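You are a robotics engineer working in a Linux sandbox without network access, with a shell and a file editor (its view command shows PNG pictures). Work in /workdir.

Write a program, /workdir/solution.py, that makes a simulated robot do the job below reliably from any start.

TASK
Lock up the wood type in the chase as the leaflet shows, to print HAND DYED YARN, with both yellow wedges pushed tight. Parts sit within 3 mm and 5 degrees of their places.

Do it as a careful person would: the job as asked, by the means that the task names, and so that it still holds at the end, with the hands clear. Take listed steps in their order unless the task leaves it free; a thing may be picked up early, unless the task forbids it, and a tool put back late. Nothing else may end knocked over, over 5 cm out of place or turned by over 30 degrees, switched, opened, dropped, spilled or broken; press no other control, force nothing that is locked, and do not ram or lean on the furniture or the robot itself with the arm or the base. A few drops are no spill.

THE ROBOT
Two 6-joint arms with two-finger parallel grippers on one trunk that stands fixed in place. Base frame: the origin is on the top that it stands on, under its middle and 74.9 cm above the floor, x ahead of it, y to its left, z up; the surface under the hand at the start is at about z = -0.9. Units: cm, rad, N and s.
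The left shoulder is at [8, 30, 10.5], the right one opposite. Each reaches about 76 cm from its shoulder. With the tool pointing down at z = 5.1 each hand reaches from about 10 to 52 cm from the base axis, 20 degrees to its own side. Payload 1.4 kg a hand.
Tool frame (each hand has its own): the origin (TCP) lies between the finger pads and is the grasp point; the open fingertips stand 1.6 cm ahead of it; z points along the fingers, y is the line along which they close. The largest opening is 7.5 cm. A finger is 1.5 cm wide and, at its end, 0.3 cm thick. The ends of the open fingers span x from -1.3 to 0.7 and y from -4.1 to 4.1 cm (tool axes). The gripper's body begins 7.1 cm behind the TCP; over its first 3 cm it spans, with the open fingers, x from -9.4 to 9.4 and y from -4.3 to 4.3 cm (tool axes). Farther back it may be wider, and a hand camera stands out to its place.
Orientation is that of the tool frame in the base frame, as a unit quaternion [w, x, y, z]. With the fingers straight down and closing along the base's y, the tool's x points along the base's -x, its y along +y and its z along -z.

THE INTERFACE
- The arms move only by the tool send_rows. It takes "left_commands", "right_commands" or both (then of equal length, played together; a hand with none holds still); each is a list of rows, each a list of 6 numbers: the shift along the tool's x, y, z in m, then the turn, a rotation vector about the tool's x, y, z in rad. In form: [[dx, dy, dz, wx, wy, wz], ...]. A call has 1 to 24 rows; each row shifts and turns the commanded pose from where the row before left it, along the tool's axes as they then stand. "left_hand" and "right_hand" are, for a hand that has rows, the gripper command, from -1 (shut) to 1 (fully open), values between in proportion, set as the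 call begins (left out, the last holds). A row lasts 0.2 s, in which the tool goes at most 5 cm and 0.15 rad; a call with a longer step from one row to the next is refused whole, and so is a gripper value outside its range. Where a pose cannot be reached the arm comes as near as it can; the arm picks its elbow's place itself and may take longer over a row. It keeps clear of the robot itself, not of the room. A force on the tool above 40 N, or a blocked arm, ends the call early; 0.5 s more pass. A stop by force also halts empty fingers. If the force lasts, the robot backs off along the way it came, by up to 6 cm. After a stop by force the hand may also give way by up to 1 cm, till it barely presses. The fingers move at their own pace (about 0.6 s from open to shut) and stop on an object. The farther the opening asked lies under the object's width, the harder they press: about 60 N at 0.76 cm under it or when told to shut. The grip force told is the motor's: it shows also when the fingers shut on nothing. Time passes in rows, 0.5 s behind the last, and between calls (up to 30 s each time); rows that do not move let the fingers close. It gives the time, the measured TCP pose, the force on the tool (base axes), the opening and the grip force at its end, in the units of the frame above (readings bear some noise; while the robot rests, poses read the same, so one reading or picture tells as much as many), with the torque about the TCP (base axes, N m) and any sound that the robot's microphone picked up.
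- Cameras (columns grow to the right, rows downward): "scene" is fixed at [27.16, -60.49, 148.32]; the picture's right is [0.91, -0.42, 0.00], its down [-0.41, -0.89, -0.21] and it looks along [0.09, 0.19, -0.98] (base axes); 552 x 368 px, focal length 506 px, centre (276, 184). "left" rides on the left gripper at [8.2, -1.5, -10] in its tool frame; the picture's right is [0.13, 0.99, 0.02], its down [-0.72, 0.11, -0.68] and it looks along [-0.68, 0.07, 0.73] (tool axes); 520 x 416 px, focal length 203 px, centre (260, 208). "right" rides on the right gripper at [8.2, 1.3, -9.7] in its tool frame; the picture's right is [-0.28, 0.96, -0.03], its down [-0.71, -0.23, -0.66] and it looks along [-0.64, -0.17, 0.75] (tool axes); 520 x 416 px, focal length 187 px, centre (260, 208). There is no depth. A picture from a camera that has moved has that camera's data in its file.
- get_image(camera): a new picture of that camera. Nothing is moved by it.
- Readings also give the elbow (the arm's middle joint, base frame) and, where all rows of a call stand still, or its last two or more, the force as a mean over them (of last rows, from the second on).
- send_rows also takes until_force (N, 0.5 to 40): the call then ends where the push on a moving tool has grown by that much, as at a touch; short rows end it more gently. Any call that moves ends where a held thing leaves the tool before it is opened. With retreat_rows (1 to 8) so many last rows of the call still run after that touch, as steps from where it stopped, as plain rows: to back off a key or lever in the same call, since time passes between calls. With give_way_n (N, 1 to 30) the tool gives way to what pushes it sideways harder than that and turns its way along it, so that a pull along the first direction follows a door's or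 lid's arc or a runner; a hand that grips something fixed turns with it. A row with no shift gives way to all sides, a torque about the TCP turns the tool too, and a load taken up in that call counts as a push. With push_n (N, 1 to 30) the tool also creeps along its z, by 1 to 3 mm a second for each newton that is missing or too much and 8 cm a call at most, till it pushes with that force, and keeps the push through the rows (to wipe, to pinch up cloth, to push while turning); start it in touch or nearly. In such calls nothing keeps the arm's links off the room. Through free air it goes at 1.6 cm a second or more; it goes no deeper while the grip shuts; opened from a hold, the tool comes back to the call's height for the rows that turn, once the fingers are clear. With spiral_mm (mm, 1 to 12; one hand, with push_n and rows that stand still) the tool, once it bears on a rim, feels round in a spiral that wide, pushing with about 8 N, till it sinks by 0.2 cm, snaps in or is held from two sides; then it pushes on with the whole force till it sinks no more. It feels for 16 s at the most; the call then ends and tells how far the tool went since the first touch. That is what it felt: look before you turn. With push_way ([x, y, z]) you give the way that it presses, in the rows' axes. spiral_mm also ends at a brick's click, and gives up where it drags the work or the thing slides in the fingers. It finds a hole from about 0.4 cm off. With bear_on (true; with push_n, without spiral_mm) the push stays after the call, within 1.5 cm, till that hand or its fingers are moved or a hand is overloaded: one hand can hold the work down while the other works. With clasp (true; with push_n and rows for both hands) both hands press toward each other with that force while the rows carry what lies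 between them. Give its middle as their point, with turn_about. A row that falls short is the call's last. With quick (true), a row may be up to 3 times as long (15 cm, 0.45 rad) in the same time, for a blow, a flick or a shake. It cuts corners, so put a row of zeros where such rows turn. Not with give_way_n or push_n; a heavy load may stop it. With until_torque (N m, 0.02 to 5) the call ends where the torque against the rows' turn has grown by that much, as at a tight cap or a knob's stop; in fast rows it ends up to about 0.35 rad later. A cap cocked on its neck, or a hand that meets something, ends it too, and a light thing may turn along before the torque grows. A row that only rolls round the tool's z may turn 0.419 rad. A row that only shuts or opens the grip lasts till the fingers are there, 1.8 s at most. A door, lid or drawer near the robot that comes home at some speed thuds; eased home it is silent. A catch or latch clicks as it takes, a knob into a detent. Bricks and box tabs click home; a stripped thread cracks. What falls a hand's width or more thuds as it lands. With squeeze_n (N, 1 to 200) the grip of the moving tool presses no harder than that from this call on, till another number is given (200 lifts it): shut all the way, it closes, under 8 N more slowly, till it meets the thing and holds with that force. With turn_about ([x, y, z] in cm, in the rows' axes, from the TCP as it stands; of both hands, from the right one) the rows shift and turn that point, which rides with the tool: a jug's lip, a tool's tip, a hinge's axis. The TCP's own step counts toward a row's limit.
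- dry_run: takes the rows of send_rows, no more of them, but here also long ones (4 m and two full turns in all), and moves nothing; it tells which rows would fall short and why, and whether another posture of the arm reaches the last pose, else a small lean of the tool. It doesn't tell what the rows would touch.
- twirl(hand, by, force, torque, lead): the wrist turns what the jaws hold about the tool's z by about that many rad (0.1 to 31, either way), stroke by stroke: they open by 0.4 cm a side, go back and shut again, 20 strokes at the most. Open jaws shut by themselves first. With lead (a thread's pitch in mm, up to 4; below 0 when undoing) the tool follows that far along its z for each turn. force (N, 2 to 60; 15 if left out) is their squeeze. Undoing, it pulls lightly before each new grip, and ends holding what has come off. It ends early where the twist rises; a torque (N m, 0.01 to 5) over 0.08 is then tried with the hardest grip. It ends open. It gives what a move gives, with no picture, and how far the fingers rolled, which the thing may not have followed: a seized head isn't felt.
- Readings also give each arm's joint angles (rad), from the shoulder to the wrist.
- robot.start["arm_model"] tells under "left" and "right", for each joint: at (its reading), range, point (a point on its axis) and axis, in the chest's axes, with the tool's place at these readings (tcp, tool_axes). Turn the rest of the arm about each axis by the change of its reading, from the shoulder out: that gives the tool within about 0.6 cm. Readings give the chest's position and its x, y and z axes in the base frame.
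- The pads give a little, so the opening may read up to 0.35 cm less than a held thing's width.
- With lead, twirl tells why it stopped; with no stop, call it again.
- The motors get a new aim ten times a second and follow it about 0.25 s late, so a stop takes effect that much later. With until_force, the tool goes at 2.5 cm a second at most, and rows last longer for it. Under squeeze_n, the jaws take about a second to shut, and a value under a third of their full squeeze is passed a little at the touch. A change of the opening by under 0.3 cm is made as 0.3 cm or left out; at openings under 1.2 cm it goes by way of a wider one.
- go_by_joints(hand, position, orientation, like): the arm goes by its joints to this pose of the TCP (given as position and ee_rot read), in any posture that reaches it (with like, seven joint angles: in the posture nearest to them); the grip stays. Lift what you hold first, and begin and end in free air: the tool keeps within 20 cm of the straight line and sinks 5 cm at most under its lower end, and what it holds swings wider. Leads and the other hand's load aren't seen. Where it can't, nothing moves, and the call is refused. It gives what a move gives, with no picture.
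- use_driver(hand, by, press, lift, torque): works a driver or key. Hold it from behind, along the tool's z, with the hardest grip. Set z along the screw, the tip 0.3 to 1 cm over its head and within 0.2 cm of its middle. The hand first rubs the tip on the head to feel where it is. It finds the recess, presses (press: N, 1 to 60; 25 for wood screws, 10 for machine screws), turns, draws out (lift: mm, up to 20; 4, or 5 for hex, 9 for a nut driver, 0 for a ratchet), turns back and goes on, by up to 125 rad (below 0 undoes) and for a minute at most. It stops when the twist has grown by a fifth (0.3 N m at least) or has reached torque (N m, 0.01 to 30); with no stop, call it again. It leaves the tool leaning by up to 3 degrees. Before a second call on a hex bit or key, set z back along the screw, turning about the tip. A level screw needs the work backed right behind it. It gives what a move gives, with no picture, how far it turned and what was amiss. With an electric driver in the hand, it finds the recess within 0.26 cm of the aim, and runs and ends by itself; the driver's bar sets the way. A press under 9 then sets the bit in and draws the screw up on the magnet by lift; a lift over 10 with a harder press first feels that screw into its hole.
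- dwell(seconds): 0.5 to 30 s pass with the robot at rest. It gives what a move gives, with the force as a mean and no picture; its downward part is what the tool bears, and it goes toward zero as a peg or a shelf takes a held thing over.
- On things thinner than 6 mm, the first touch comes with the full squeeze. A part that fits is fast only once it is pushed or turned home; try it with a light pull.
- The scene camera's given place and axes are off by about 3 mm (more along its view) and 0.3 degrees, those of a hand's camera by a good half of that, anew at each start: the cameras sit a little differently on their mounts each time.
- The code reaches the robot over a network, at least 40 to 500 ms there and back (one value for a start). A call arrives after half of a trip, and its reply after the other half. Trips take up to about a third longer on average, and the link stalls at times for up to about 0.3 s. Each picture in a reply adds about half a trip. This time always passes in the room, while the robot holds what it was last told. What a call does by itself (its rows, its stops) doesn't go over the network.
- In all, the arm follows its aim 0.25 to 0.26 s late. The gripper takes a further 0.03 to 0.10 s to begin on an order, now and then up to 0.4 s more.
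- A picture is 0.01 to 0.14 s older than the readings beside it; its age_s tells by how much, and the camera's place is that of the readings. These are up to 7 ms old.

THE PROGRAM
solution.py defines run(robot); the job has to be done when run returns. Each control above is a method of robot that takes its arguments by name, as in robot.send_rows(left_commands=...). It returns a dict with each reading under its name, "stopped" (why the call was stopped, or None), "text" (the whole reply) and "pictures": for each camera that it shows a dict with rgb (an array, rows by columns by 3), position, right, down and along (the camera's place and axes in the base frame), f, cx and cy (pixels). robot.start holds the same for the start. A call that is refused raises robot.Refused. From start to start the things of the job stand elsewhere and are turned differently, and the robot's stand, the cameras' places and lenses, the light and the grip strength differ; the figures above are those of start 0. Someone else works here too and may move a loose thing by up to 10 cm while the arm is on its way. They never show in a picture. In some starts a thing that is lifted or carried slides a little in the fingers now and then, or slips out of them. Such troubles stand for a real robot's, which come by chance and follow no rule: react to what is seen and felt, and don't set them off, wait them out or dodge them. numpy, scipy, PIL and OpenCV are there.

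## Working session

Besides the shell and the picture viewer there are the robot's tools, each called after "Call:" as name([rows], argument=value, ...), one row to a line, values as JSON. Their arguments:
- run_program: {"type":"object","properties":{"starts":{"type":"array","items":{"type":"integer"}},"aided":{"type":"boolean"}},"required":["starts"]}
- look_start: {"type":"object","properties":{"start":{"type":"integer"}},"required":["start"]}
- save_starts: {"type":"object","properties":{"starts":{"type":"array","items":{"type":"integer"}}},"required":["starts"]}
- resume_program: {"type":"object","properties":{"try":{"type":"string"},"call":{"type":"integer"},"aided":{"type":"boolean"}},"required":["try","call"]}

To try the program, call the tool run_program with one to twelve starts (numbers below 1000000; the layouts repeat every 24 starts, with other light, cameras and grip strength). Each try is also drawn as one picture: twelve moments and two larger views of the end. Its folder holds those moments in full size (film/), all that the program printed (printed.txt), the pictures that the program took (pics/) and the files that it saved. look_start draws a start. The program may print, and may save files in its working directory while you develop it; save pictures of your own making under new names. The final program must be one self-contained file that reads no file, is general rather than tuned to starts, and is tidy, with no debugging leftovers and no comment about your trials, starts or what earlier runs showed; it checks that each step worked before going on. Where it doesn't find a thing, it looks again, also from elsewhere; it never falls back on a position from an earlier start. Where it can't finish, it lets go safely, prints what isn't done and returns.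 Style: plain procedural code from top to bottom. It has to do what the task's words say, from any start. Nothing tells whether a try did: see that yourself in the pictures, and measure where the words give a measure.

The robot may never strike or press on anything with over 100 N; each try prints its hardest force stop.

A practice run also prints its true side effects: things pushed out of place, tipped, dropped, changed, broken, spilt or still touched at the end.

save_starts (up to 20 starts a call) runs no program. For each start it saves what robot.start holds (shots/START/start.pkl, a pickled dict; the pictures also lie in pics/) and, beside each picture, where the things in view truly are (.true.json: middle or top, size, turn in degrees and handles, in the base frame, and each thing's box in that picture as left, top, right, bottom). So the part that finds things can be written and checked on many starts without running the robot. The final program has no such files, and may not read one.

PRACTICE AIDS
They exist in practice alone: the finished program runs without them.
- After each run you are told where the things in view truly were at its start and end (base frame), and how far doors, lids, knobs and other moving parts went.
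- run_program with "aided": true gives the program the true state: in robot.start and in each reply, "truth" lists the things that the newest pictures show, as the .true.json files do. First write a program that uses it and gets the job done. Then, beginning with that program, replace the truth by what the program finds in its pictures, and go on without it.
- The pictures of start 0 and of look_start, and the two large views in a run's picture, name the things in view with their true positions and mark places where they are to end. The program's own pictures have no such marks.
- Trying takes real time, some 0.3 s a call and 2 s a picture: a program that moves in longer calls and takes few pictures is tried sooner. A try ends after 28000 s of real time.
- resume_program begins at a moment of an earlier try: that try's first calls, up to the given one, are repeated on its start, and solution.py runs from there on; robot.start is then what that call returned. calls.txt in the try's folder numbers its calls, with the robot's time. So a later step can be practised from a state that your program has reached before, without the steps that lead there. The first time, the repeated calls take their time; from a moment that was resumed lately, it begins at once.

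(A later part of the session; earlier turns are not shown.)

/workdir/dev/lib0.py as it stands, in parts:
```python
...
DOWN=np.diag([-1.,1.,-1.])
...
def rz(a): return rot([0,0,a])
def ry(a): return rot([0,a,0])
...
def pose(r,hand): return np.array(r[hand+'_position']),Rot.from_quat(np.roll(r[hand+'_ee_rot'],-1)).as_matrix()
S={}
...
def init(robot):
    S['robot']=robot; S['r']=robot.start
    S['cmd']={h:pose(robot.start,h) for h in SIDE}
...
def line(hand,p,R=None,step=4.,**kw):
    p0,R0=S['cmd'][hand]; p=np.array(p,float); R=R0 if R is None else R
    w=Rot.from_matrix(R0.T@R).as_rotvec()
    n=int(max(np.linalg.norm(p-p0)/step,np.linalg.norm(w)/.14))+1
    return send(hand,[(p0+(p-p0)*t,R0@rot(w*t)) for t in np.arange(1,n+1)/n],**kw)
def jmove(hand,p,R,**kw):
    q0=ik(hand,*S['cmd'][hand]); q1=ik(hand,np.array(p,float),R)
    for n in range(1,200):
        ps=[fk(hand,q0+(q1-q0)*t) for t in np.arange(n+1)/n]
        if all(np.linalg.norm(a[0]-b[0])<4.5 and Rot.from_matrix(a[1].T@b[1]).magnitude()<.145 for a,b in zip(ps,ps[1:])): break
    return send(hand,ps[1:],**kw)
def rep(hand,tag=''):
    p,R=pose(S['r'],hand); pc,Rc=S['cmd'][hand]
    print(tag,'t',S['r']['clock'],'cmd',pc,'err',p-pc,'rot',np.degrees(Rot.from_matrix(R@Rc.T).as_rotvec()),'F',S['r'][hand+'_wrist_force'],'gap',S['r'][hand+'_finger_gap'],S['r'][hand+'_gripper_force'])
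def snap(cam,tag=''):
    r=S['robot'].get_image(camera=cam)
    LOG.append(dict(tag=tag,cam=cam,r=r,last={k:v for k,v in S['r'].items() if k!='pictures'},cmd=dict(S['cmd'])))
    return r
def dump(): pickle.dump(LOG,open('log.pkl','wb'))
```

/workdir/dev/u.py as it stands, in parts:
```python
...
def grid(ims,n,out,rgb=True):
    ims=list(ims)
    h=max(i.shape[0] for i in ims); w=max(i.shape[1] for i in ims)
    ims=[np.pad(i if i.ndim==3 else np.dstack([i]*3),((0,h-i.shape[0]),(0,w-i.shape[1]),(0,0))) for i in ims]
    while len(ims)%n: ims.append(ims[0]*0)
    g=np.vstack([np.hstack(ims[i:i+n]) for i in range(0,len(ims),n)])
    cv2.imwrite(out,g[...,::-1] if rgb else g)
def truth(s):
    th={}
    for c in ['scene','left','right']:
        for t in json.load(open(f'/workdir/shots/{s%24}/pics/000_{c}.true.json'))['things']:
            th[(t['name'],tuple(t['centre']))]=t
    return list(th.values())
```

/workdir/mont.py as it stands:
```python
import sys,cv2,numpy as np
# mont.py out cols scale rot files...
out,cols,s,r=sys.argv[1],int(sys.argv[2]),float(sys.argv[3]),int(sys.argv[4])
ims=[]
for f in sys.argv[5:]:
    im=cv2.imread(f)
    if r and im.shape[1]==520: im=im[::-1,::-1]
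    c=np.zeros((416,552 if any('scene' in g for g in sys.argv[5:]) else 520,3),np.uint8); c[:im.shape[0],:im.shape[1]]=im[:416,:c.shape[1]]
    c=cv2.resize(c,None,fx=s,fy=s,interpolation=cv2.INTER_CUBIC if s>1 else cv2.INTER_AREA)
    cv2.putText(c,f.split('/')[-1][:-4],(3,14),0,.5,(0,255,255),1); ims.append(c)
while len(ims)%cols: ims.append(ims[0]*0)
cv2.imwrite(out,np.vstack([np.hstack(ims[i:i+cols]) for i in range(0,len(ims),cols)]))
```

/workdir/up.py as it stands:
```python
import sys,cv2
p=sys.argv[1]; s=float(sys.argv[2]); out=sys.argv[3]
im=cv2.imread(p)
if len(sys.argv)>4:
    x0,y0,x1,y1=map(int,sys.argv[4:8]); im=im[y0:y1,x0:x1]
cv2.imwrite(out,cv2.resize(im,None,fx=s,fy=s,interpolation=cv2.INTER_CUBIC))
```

View /workdir/v/a.png

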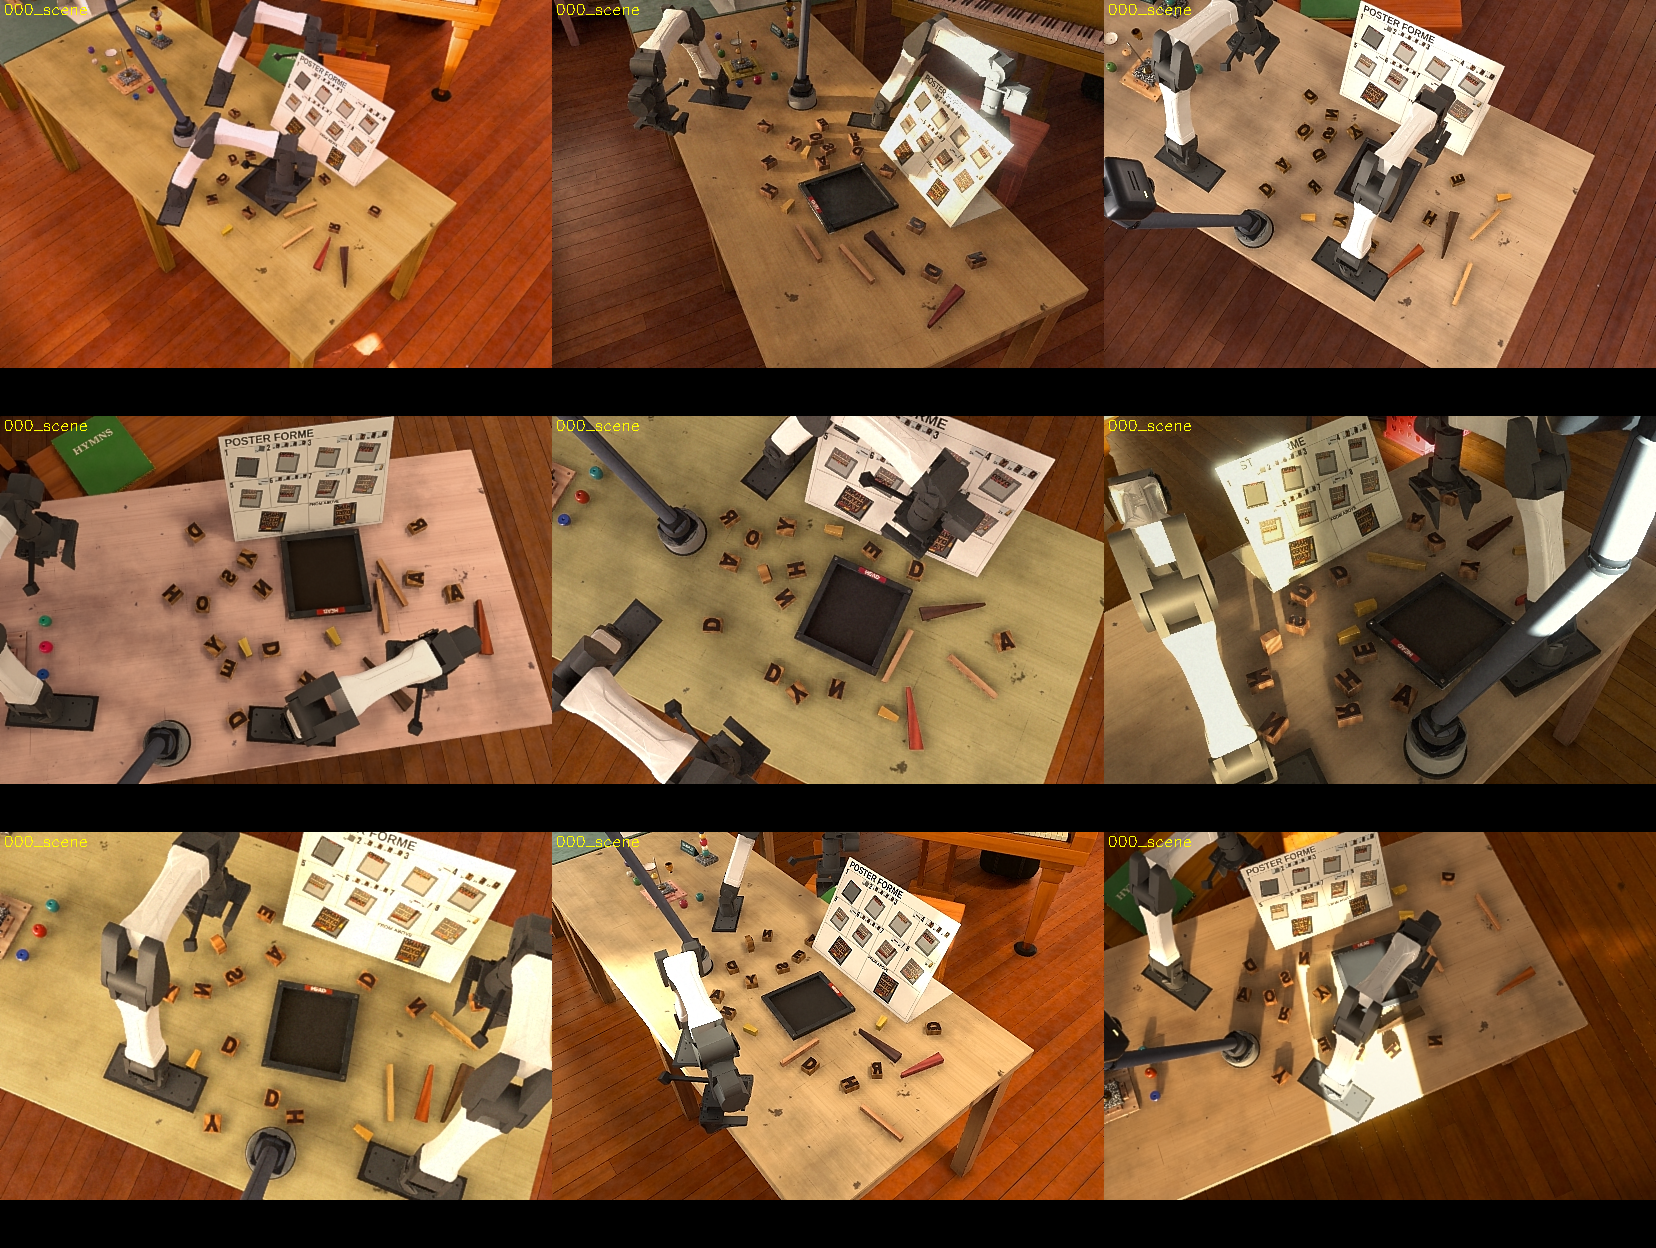

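```bash
cd /workdir; python3 - <<'E'
import sys; sys.path.insert(0,'/workdir/dev')
from u import *
from scipy.optimize import least_squares
def proj(p,X):
    d=X-p['position']; z=d@p['along']; return np.stack([p['cx']-.5+p['f']*(d@p['right'])/z,p['cy']-.5+p['f']*(d@p['down'])/z],-1)
C={52:[(297,25),(427,86),(356,189),(262,119)],12:[(362,46),(490,117),(420,220),(320,148)],1:[(209,28),(357,37),(340,124),(219,120)],24:[(218,20),(362,23),(353,108),(224,107)],19:[(105,96),(236,2),(277,96),(181,174)],8:[(86,108),(193,1),(239,78),(154,174)]}
ims=[]
for s,c in C.items():
    p=pickle.load(open(f'shots/{s}/start.pkl','rb'))['pictures']['scene']; z=truth(s)[0]['foot_top_z'][0]
    def cor(v):
        a=np.array([np.cos(v[2]),np.sin(v[2]),0]); b=np.array([-a[1]*np.sin(v[5]),a[0]*np.sin(v[5]),np.cos(v[5])]); o=np.array([v[0],v[1],z])
        return np.array([o-a*v[3]/2+b*v[4],o+a*v[3]/2+b*v[4],o+a*v[3]/2,o-a*v[3]/2])
    r=min([least_squares(lambda v:(proj(p,cor(v))-c).ravel(),[45,0,y,45,36,.4]) for y in(-1,3)],key=lambda r:r.cost)
    print(s,truth(s)[0]['size'][0]/20.4,r.x,np.degrees(r.x[5]),r.cost)
    H=cv2.getPerspectiveTransform(np.float32([[20,20],[480,20],[480,400],[20,400]]),np.float32(proj(p,cor(r.x))))
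    ims.append(cv2.warpPerspective(p['rgb'],H,(500,420),flags=cv2.INTER_CUBIC|cv2.WARP_INVERSE_MAP))
grid(ims[:3],3,'v/a.png')
E
```

```text
52 0.985294117647059 [ 54.17  -7.31   2.36 -45.87  34.2   -0.63] -36.18503119080611 56.968769574905586
12 1.0343137254901962 [ 35.59  44.57  -8.73 -39.4   28.89  -0.46] -26.107819977432065 29.954304428795055
1 1.0833333333333335 [44.88 -6.34 -0.72 42.76 31.06  0.54] 30.697493619541046 2.219914306327426
24 1.0 [ 57.99  -6.58   2.52 -43.8   28.78  -0.65] -37.207016193082424 0.800634942023905
19 1.0392156862745099 [49.97 -7.4  -1.44 42.83 32.43  0.54] 30.79412597008021 9.385241160608025
8 0.9558823529411765 [ 56.87 -24.94   4.83  41.63  29.09   0.48] 27.432277665725024 0.37222834126197807
```

View /workdir/v/a.png

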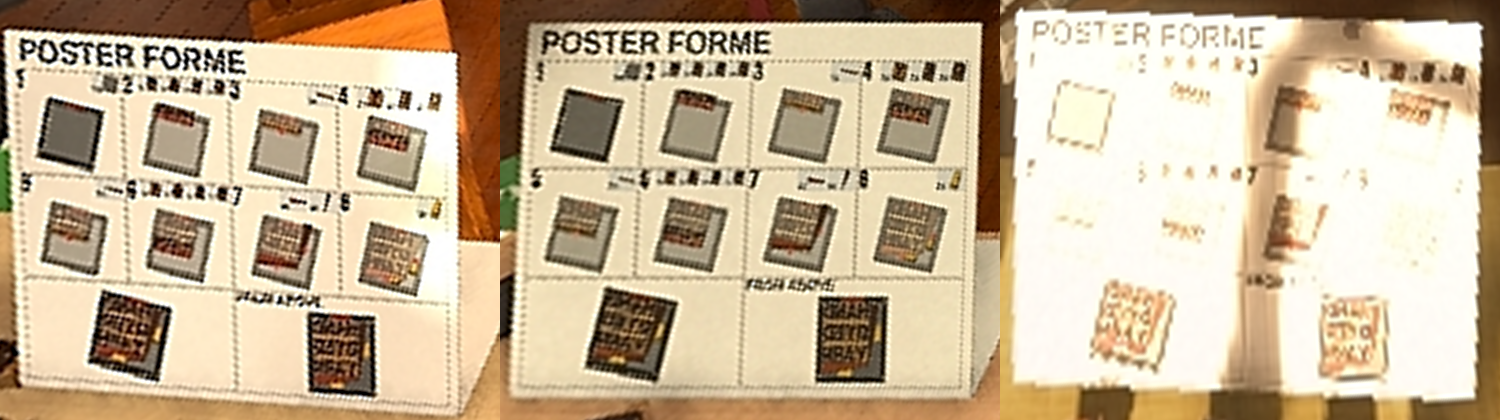

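```bash
cd /workdir; cat > dev/e3.py <<'E'
def grip(h,g,**kw):
    S['r']=S['robot'].send_rows(**{h+'_commands':[[0]*6],h+'_hand':g},**kw)
def run(robot):
    init(robot); h='right'; o='left'
    jmove(h,[30,-20,14],ry(-.1)@DOWN)
    jmove(h,[47,-13.5,13],rz(-.19)@ry(-.95)@DOWN); snap(h,'leaf')
    jmove(h,[52.5,-13.5,13],rz(-.19)@ry(-1.05)@DOWN); snap(h,'leaf')
    jmove(h,[53.5,-13.5,14.5],rz(-.19)@ry(-1.35)@DOWN); snap(h,'leaf')
    jmove(h,[45,-13.5,16],rz(-.19)@ry(-1.35)@DOWN)
    jmove(h,[32,-4,12],DOWN)
    for g in (1,.5,0,-.5,-1):
        grip(h,g); snap(h,'g'); rep(h)
    jmove(o,[30,20,20],rz(-1.2)@ry(-1.2)@DOWN)
    jmove(o,[31,4,20],rz(-1.57)@ry(-1.4)@DOWN); snap(o,'side')
    line(o,[31,10,20])
    jmove(h,[32,-4,12],rz(1.57)@DOWN); snap(o,'front')
    grip(h,0); snap(o,'front')
    grip(h,1); snap(o,'front')
    jmove(o,[31,20,32],rz(-1.57)@ry(-1.4)@DOWN); snap(o,'front')
    jmove(h,[32,-4,12],DOWN); snap(o,'side')
    jmove(h,[32,-40,12],DOWN)
    jmove(o,[25,0,20],rz(-2.1)@ry(-1.1)@DOWN); snap(o,'base')
    dump()
E
cat dev/lib0.py dev/e3.py > solution.py
```

```text
(no output)
```

Call:
run_program(starts=[27])

```text
start 27: the program ran to its end; ended at 37 s after 36 calls; force stops 0; side effects: none; picture: runs/007_start27/film.png
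truly, at the start (base frame, cm): iron chase middle [34.3, -0.2, 0.4], turned -93.0 degrees; letter d block middle [48.2, 32.9, 0.7], turned 130.0 degrees; letter n block middle [53.4, 27.2, 0.7], turned -103.0 degrees; letter a block middle [35.5, -30.0, 0.7], turned 102.0 degrees; letter h block middle [42.3, -16.8, 0.7], turned 76.0 degrees; furniture strip middle [23.0, -37.0, 0.5], turned -152.0 degrees; letter d block middle [16.1, -5.5, 0.7], turned 109.0 degrees; letter e block middle [25.6, 18.6, 0.7], turned -103.0 degrees; letter y block middle [49.8, 17.7, 0.7], turned -51.0 degrees; letter d block middle [36.9, 16.9, 0.7], turned 141.0 degrees; furniture strip middle [25.1, -22.7, 0.5], turned 168.0 degrees; letter n block middle [40.9, -22.7, 0.7], turned -105.0 degrees; letter r block middle [33.5, -20.2, 0.7], turned -106.0 degrees; letter a block middle [30.7, 28.9, 0.7], turned -172.0 degrees; letter y block middle [18.2, 13.0, 0.7], turned 38.0 degrees; dark taper stick middle [41.6, -40.9, 0.5], turned 8.0 degrees
truly, at the end (base frame, cm): iron chase middle [34.3, -0.2, 0.4], turned -93.0 degrees; letter d block middle [48.2, 32.9, 0.7], turned 130.0 degrees; letter n block middle [53.4, 27.2, 0.7], turned -103.0 degrees; letter a block middle [35.5, -30.0, 0.7], turned 102.0 degrees; letter h block middle [42.3, -16.8, 0.7], turned 76.0 degrees; furniture strip middle [23.0, -37.0, 0.5], turned -152.0 degrees; letter d block middle [16.1, -5.5, 0.7], turned 109.0 degrees; letter e block middle [25.6, 18.6, 0.7], turned -103.0 degrees; letter y block middle [49.8, 17.7, 0.7], turned -51.0 degrees; letter d block middle [36.9, 16.9, 0.7], turned 141.0 degrees; furniture strip middle [25.1, -22.7, 0.5], turned 168.0 degrees; letter n block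 middle [40.9, -22.7, 0.7], turned -105.0 degrees; letter r block middle [33.5, -20.2, 0.7], turned -106.0 degrees; letter a block middle [30.7, 28.9, 0.7], turned -172.0 degrees; letter y block middle [18.2, 13.0, 0.7], turned 38.0 degrees; dark taper stick middle [41.6, -40.9, 0.5], turned 8.0 degrees
 t 10.9 cmd [32. -4. 12.] err [ 0.2  -0.24  0.15] rot [ 0.34 -0.92  0.34] F [-1.5, -3.4, -1.7] gap 7.5 0.1
 t 12.2 cmd [32. -4. 12.] err [ 0.2  -0.22  0.17] rot [ 0.11 -0.69  0.11] F [-2.6, -2.0, -1.0] gap 5.61 0.1
 t 13.4 cmd [32. -4. 12.] err [ 0.11 -0.16  0.15] rot [ 0.11 -0.8   0.34] F [-1.8, -2.4, -1.4] gap 3.81 0.0
 t 14.6 cmd [32. -4. 12.] err [ 0.12 -0.14  0.16] rot [ 0.11 -0.8   0.11] F [-1.6, -1.4, -1.1] gap 1.89 0.1
 t 15.7 cmd [32. -4. 12.] err [ 0.11 -0.14  0.15] rot [ 0.11 -0.8   0.11] F [-1.7, -1.0, -1.1] gap 0.0 39.7
```

```bash
cd /workdir; python3 - <<'E'
import sys; sys.path.insert(0,'/workdir/dev')
from u import *
L=pickle.load(open('runs/007_start27/log.pkl','rb'))
ims=[l['r']['pictures'][l['cam']]['rgb'][::-1,::-1] for l in L]
grid([ims[i] for i in (1,2,7,8,9,11,12,13,14)],3,'v/a.png')
E
```

```text
(no output)
```

View /workdir/v/a.png

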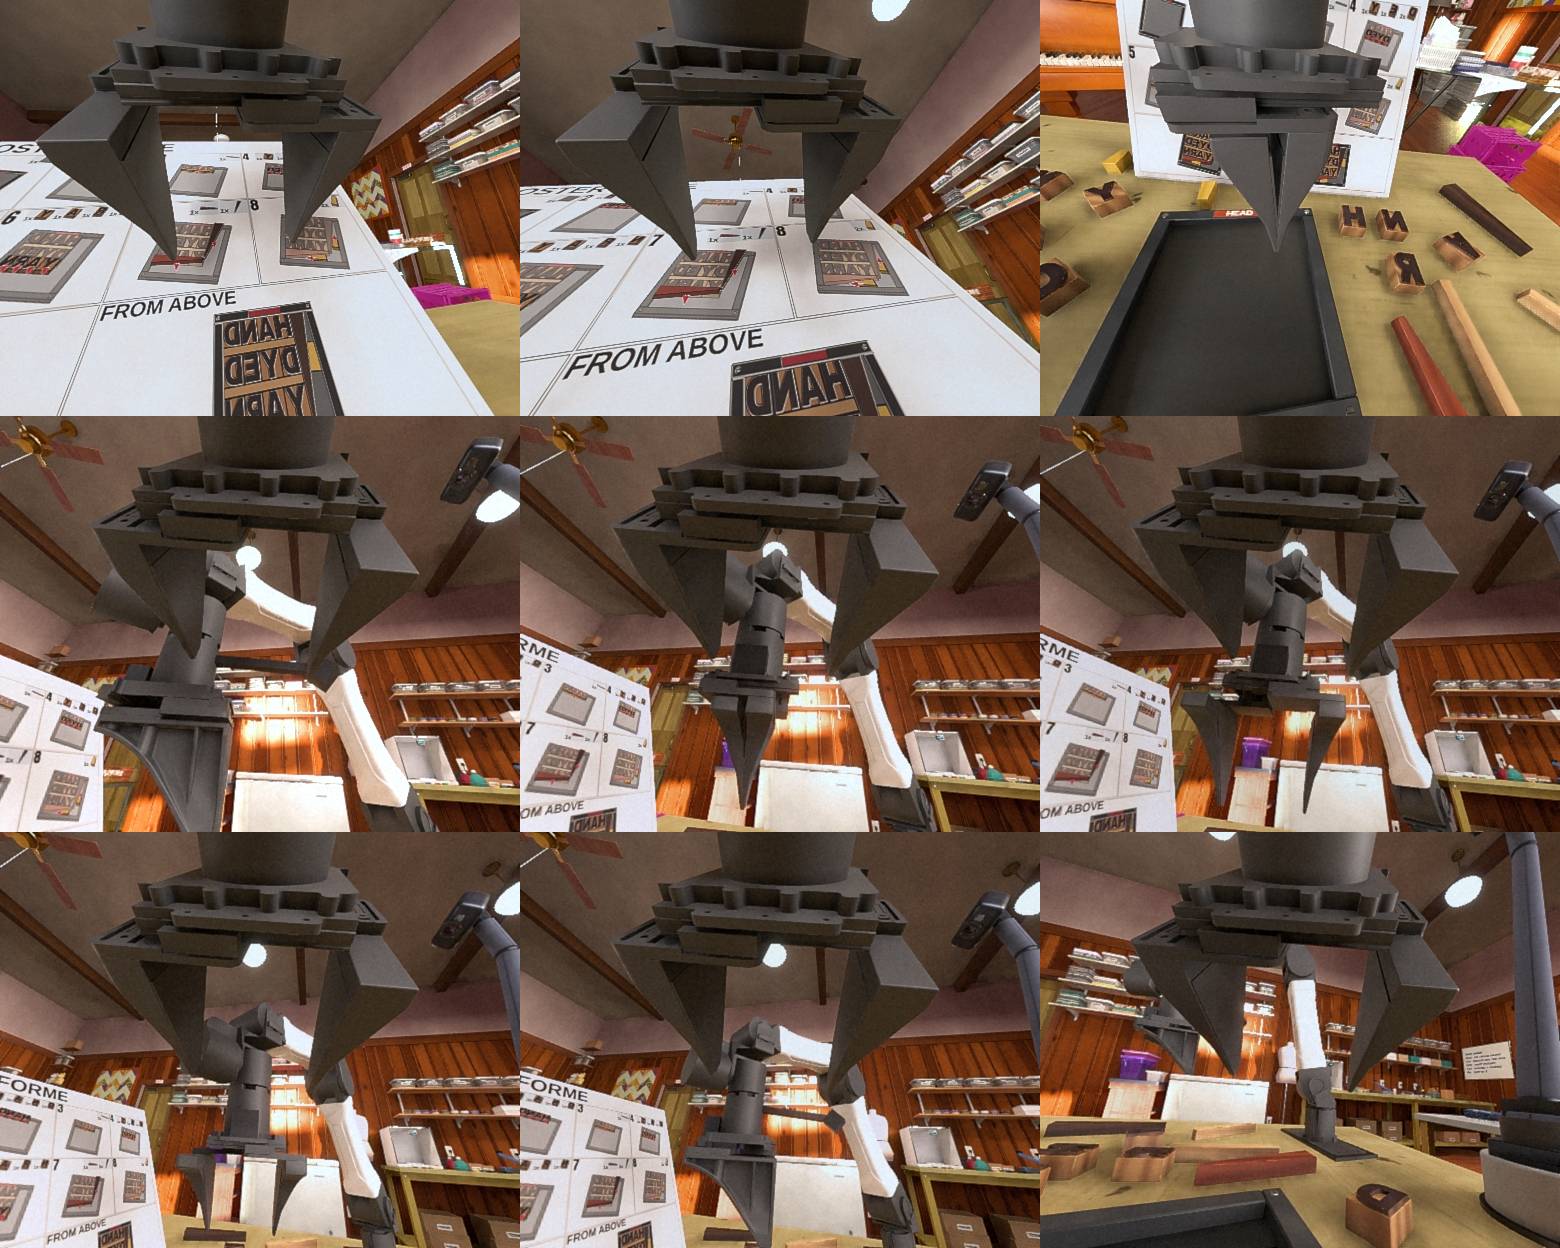

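```bash
cd /workdir; python3 - <<'E'
import sys; sys.path.insert(0,'/workdir/dev')
from u import *
from lib0 import pose
L=pickle.load(open('runs/007_start27/log.pkl','rb'))
def plane(p,o,a,b,W,H,res):
    K=np.array([[p['f'],0,p['cx']-.5],[0,p['f'],p['cy']-.5],[0,0,1]])@np.array([p['right'],p['down'],p['along']])
    im=cv2.warpPerspective(p['rgb'],K@np.column_stack([a/res,b/res,o-p['position']]),(W*res,H*res),flags=cv2.INTER_CUBIC|cv2.WARP_INVERSE_MAP)
    im=(255*(im/255.)**.7).astype(np.uint8)
    for i in range(W):
        for j in range(H): cv2.circle(im,(i*res,j*res),1,(0,255,0) if i%5 or j%5 else (255,0,0),-1)
    return im
ims=[]
for i,ax in ((8,0),(13,0),(9,1),(11,1)):
    l=L[i]; P,R=pose(l['last'],'right'); p=l['r']['pictures']['left']
    w=(26,26,12,18)[len(ims)]
    ims.append(plane(p,P-(15 if ax==0 else 5 if w==12 else 10)*R[:,ax]-30*R[:,2]+(3.75*R[:,1] if i==13 else 0),R[:,ax],R[:,2],w,35,20))
cv2.imwrite('v/a.png',np.hstack(ims)[...,::-1])
a=L[0]['r']['pictures']['right']['rgb'][::-1,::-1]
b=L[1]['r']['pictures']['right']['rgb'][::-1,::-1]
grid([cv2.resize(a[245:355,205:325],None,fx=6,fy=6,interpolation=cv2.INTER_CUBIC),cv2.resize(b[300:416,205:355],None,fx=6,fy=6,interpolation=cv2.INTER_CUBIC)],2,'v/b.png')
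E
```

```text
(no output)
```

View /workdir/v/a.png

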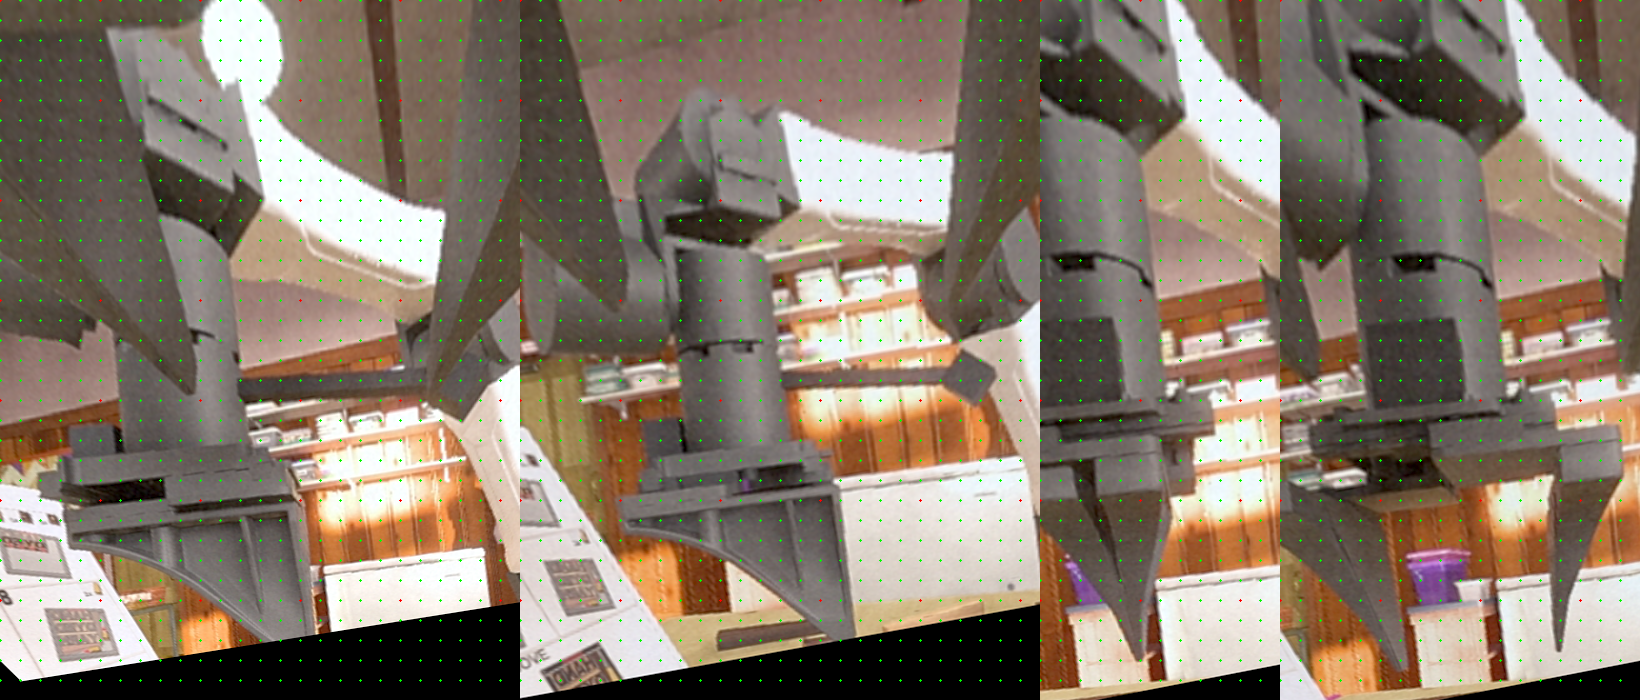

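View /workdir/v/b.png

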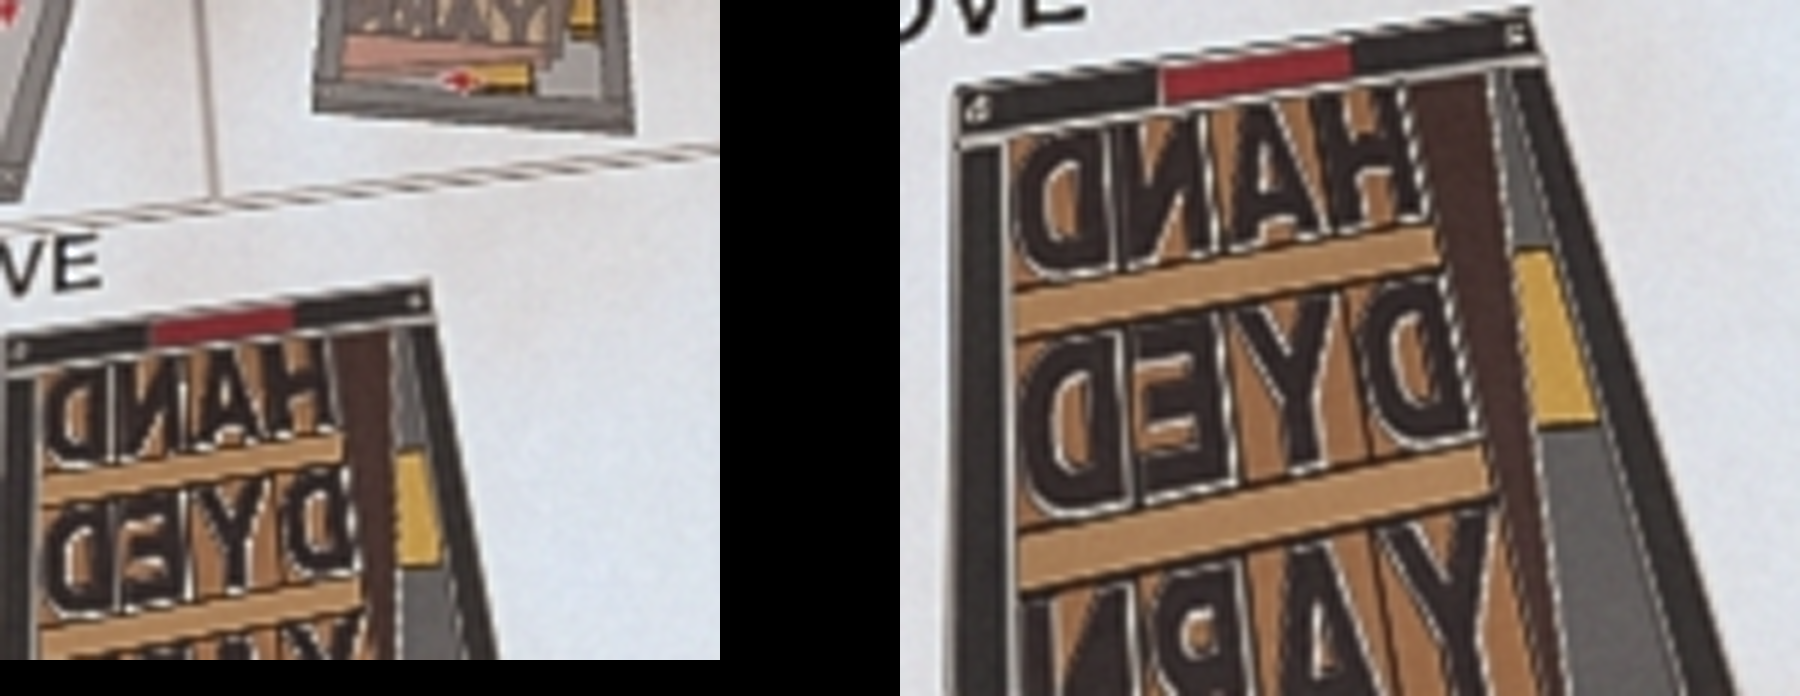

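```bash
cd /workdir; python3 - <<'E'
import sys; sys.path.insert(0,'/workdir/dev')
from u import *
L=pickle.load(open('runs/007_start27/log.pkl','rb'))
a=L[0]['r']['pictures']['right']['rgb'][::-1,::-1].copy()
big=cv2.resize(a,None,fx=8,fy=8,interpolation=cv2.INTER_CUBIC)
m=(big[...,2]<135).astype(np.uint8); m[:8*258]=0
m=cv2.morphologyEx(m,cv2.MORPH_CLOSE,np.ones((15,15)))
n,lab,st,ce=cv2.connectedComponentsWithStats(m)
i=min(range(1,n),key=lambda i:np.hypot(*(ce[i]/8-(270,320)))+1e3*(st[i,4]<1e5))
c=cv2.convexHull(cv2.findNonZero((lab==i).astype(np.uint8)))
q=cv2.approxPolyN(c.astype(np.float32),4).reshape(-1,2); q=(q+.5)/8-.5
q=q[np.argsort(np.arctan2(*(q-q.mean(0)).T[::-1]))]; print(q)
r=36; dst=np.float32([[1,1],[21.4,1],[21.4,22.98],[1,22.98]])*r
H=cv2.getPerspectiveTransform(dst,np.float32(q))
o=cv2.warpPerspective(a,H,(int(22.4*r),24*r),flags=cv2.INTER_CUBIC|cv2.WARP_INVERSE_MAP)
b=L[1]['r']['pictures']['right']['rgb'][::-1,::-1].copy()
H2=cv2.getPerspectiveTransform(np.float32([[1,1],[21.4,1],[16.1,12.3],[2.7,12.3]])*r,np.float32([[214.3,312.5],[308,301],[301,377],[224.5,391]]))
g=lambda x:cv2.cvtColor(x,cv2.COLOR_RGB2GRAY).astype(np.float32)
o2=cv2.warpPerspective(b,H2,o.shape[1::-1],flags=cv2.INTER_CUBIC|cv2.WARP_INVERSE_MAP)
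W=np.eye(3,dtype=np.float32)
for k in (61,31,11): _,W=cv2.findTransformECC(g(o)[:500],g(o2),W,cv2.MOTION_HOMOGRAPHY,(3,100,1e-6),None,k)
o2=cv2.warpPerspective(b,H2@W,o.shape[1::-1],flags=cv2.INTER_CUBIC|cv2.WARP_INVERSE_MAP)
grid([o,o2],2,'v/a.png')
E
```

```text
[[204.64 299.85]
 [275.93 291.27]
 [294.83 392.3 ]
 [201.51 413.21]]
```

View /workdir/v/a.png

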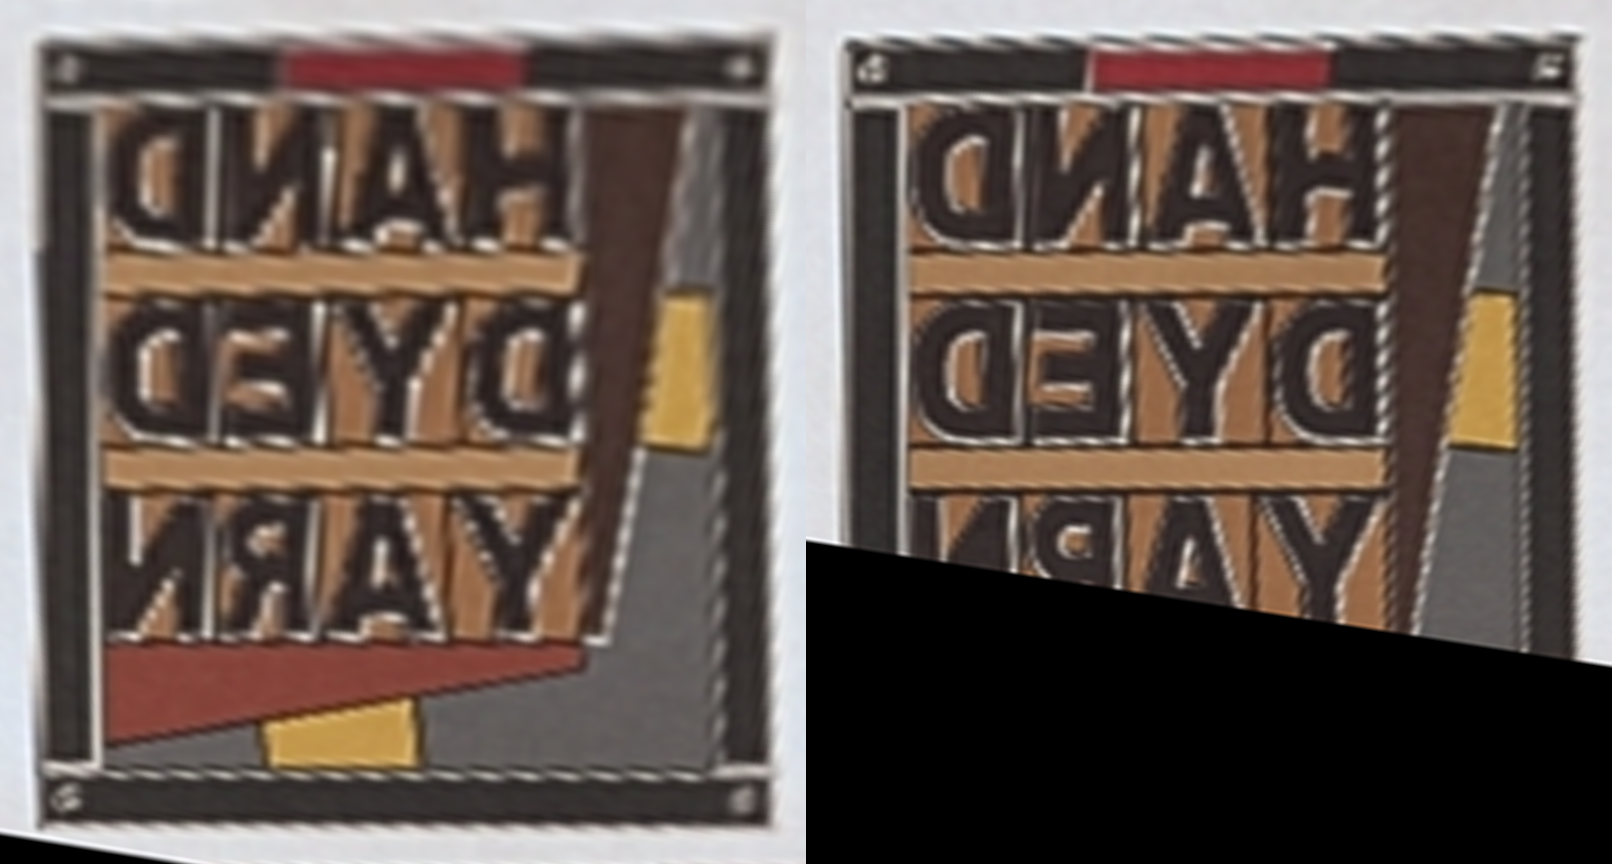

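```bash
cd /workdir
cat > dev/leaf.py <<'E'
import sys,time; sys.path.insert(0,'/workdir/dev')
from u import *
def make_view(pic):
    return dict(rgb=pic['rgb'],p=np.array(pic['position'],float),R=np.array([pic['right'],pic['down'],pic['along']],float),f=pic['f'],c=np.array([pic['cx']-.5,pic['cy']-.5]))
def project(view,X):
    d=(X-view['p'])@view['R'].T
    return view['c']+view['f']*d[...,:2]/np.maximum(d[...,2:],1e-3)
def sample(img,uv):
    flat=np.clip(uv.reshape(-1,2),-9,9999).astype(np.float32); n=len(flat)
    flat=np.concatenate([flat,np.zeros((-n%1024,2),np.float32)]).reshape(-1,1024,2)
    out=cv2.remap(img,flat,None,cv2.INTER_LINEAR,borderMode=cv2.BORDER_CONSTANT)
    return out.reshape((-1,)+img.shape[2:])[:n].reshape(uv.shape[:-1]+img.shape[2:])
def placed(poses,pts):
    c,s=np.cos(poses[...,2:3]),np.sin(poses[...,2:3])
    return np.stack([poses[...,0:1]+c*pts[...,0]-s*pts[...,1],poses[...,1:2]+s*pts[...,0]+c*pts[...,1],0*c+pts[...,2]],-1)
def leaf_pairs(W=42,H=29.7,lean=.5):
    pairs=[]
    for u,v in [(u,v) for u in(.135,.375,.615,.855) for v in(.43,.725)]+[(.255,.16),(.735,.16)]*2:
        pairs+=[((u-.105,v),(u,v)),((u+.105,v),(u,v))]
    for t in np.linspace(.05,.95,10):
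        pairs+=[((t,.02),(t,-.03))]
    for t in np.linspace(.05,.95,5):
        pairs+=[((.015,t),(-.02,t)),((.985,t),(1.02,t)),((.5+t/2,.97),(.5+t/2,1.03))]
    a=np.array(pairs)
    return np.stack([(a[...,0]-.5)*W,a[...,1]*H*np.sin(lean),a[...,1]*H*np.cos(lean)-.5],-1).reshape(-1,3)
def lscore(view,img,poses,pts):
    v=sample(img,project(view,placed(poses,pts))).reshape(len(poses),-1,2,2)
    seen=v[...,1].min(-1)>.99
    return (seen*(np.clip((v[...,0,0]-v[...,1,0])/.25,-1,1)*np.clip(v[...,0,0]/.5,0,1))).mean(1)
def lattice(*axes): return np.stack(np.meshgrid(*axes,indexing='ij'),-1).reshape(-1,len(axes))
def find_leaflet(view):
    w=view['rgb'].min(2).astype(np.float32)/255
    img=np.dstack([cv2.GaussianBlur(w,(0,0),2),np.ones_like(w)]); pts=leaf_pairs()
    best=[]
    for yaw in np.radians(np.arange(0,360,6)):
        poses=lattice(np.arange(10,90,2.),np.arange(-70,70,2.),[yaw]); s=lscore(view,img,poses,pts); best.append((s.max(),poses[s.argmax()]))
    out=[]
    for s,pose in sorted(best,key=lambda b:-b[0])[:6]:
        for k in (1,.4,.15):
            poses=pose+lattice(*[np.arange(-3,4)]*3)*[.6,.6,.025]*k; s=lscore(view,img,poses,pts); pose=poses[s.argmax()]
        out.append((s.max(),pose))
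    return max(out,key=lambda b:b[0]),img
if __name__=='__main__':
    from scipy.optimize import minimize
    ims=[]
    for s in range(60):
        view=make_view(pickle.load(open(f'shots/{s}/start.pkl','rb'))['pictures']['scene'])
        t=time.time(); (sc,pose),img=find_leaflet(view)
        def f(v):
            x=sample(img,project(view,placed(v[None,:3],leaf_pairs(*v[3:])))).reshape(-1,2,2); return -np.mean((x[...,1].min(-1)>.99)*np.tanh((x[:,0,0]-x[:,1,0])/.6))
        r=minimize(f,[*pose,42,29.7,.5],method='Nelder-Mead',options=dict(initial_simplex=np.array([*pose,42,29.7,.5])+np.vstack([np.zeros(6),np.diag([.5,.5,.02,1,1,.05])])))
        print(s,'%.2f'%sc,pose.round(1),r.x[3:],end='\n' if s%2 else ' | ')
E
python3 dev/leaf.py
```

```text
0 0.68 [58.6 -5.8  5.7] [43.57 30.66  0.53] | 1 0.78 [44.8 -4.7  5.5] [43.25 30.85  0.56]
2 0.60 [51.2  1.8  4.6] [45.45 32.79  0.56] | 3 0.74 [51.8 -4.5  4.5] [44.22 28.44  0.54]
4 0.69 [51.8 -6.5  5.4] [45.01 30.97  0.45] | 5 0.84 [54.8 -6.5  5.4] [43.23 31.87  0.57]
6 0.63 [49.5  0.4  5.7] [44.68 31.43  0.56] | 7 0.79 [48.5 -0.5  5.7] [40.44 28.1   0.6 ]
8 0.84 [ 56.7 -25.4   4.9] [41.55 29.68  0.54] | 9 0.60 [ 53.5 -15.8   4.9] [40.12 28.84  0.59]
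10 0.81 [55.8 -4.8  5.5] [40.55 30.37  0.56] | 11 0.68 [ 57.4 -12.9   4.9] [45.21 32.54  0.53]
12 0.89 [33.7 44.   0.6] [39.88 28.88  0.53] | 13 0.94 [ 59.  -31.6   4.9] [41.79 29.61  0.54]
14 0.43 [38.9 28.9  0.2] [45.64 25.78  0.66] | 15 0.61 [ 53.2 -17.2   4.7] [45.05 32.37  0.58]
16 0.64 [51.4 -6.2  4.5] [43.55 31.68  0.55] | 17 0.88 [ 64.7 -16.6   5.5] [41.92 31.49  0.53]
18 0.85 [ 49.9 -28.4   4.7] [44.14 31.77  0.54] | 19 0.73 [51.2 -6.8  4.8] [44.53 31.21  0.58]
20 0.91 [ 57.5 -12.7   5.4] [43.59 31.15  0.55] | 21 0.79 [54.9 -7.8  4.9] [40.27 31.58  0.49]
22 0.61 [46.9 -5.2  4.8] [44.87 31.43  0.56] | 23 0.88 [51.1 -4.3  4.7] [42.42 29.07  0.68]
24 0.95 [58.1 -6.6  5.7] [43.1  30.83  0.55] | 25 0.97 [44.7 -4.9  5.5] [43.02 30.18  0.57]
26 0.42 [52.2  0.7  4.7] [45.24 30.84  0.57] | 27 0.88 [51.  -4.1  4.5] [43.73 28.34  0.52]
28 0.76 [54.2 -6.5  5.5] [45.44 32.92  0.53] | 29 0.86 [55.3 -6.1  5.4] [43.53 28.7   0.56]
30 0.76 [51.   2.2  5.8] [44.83 32.31  0.52] | 31 0.67 [47.7 -1.2  5.7] [40.13 28.46  0.55]
32 0.78 [ 57.  -26.6   4.9] [41.42 29.11  0.59] | 33 0.71 [ 54.2 -15.6   4.9] [40.08 28.84  0.58]
34 0.79 [56.7 -5.   5.6] [40.64 28.33  0.6 ] | 35 0.43 [ 52.8 -10.2   4.7] [40.68 36.75  0.28]
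36 0.91 [33.1 44.7  0.6] [40.32 29.31  0.52] | 37 0.82 [ 59.  -31.8   4.9] [41.81 29.45  0.53]
38 0.43 [39.1 31.1  0.4] [45.91 32.2   0.59] | 39 0.72 [ 53.2 -17.4   4.8] [45.17 30.89  0.58]
40 0.64 [52.9 -7.1  4.6] [44.88 30.61  0.66] | 41 0.99 [ 64.7 -16.4   5.4] [42.19 30.27  0.54]
42 0.82 [ 50.5 -28.8   4.7] [43.98 31.61  0.53] | 43 0.82 [50.2 -5.8  4.8] [44.04 31.46  0.56]
44 0.91 [ 57.5 -13.3   5.4] [43.47 31.16  0.54] | 45 0.65 [55.2 -8.7  5. ] [41.29 29.27  0.53]
46 0.72 [46.2 -4.1  4.8] [43.64 32.4   0.5 ] | 47 0.98 [50.6 -4.7  4.7] [41.83 30.04  0.53]
48 0.92 [57.4 -5.8  5.7] [43.21 30.82  0.55] | 49 0.98 [44.7 -5.3  5.5] [42.44 30.91  0.52]
50 0.69 [50.8  0.4  4.6] [44.87 32.57  0.48] | 51 0.73 [51.8 -5.   4.5] [43.82 29.83  0.52]
52 0.75 [54.8 -5.5  5.6] [45.53 32.96  0.53] | 53 0.91 [55.3 -5.4  5.4] [43.3  30.45  0.52]
54 0.71 [49.1  1.5  5.7] [45.22 31.97  0.56] | 55 0.74 [48.7 -0.8  5.7] [40.39 27.97  0.62]
56 0.88 [ 57.8 -26.5   4.9] [41.53 29.73  0.54] | 57 0.63 [ 54.6 -15.8   4.9] [39.52 28.98  0.54]
58 0.83 [56.9 -5.3  5.5] [40.72 28.96  0.57] | 59 0.79 [ 57.4 -13.6   4.9] [45.5  31.53  0.6 ]
```

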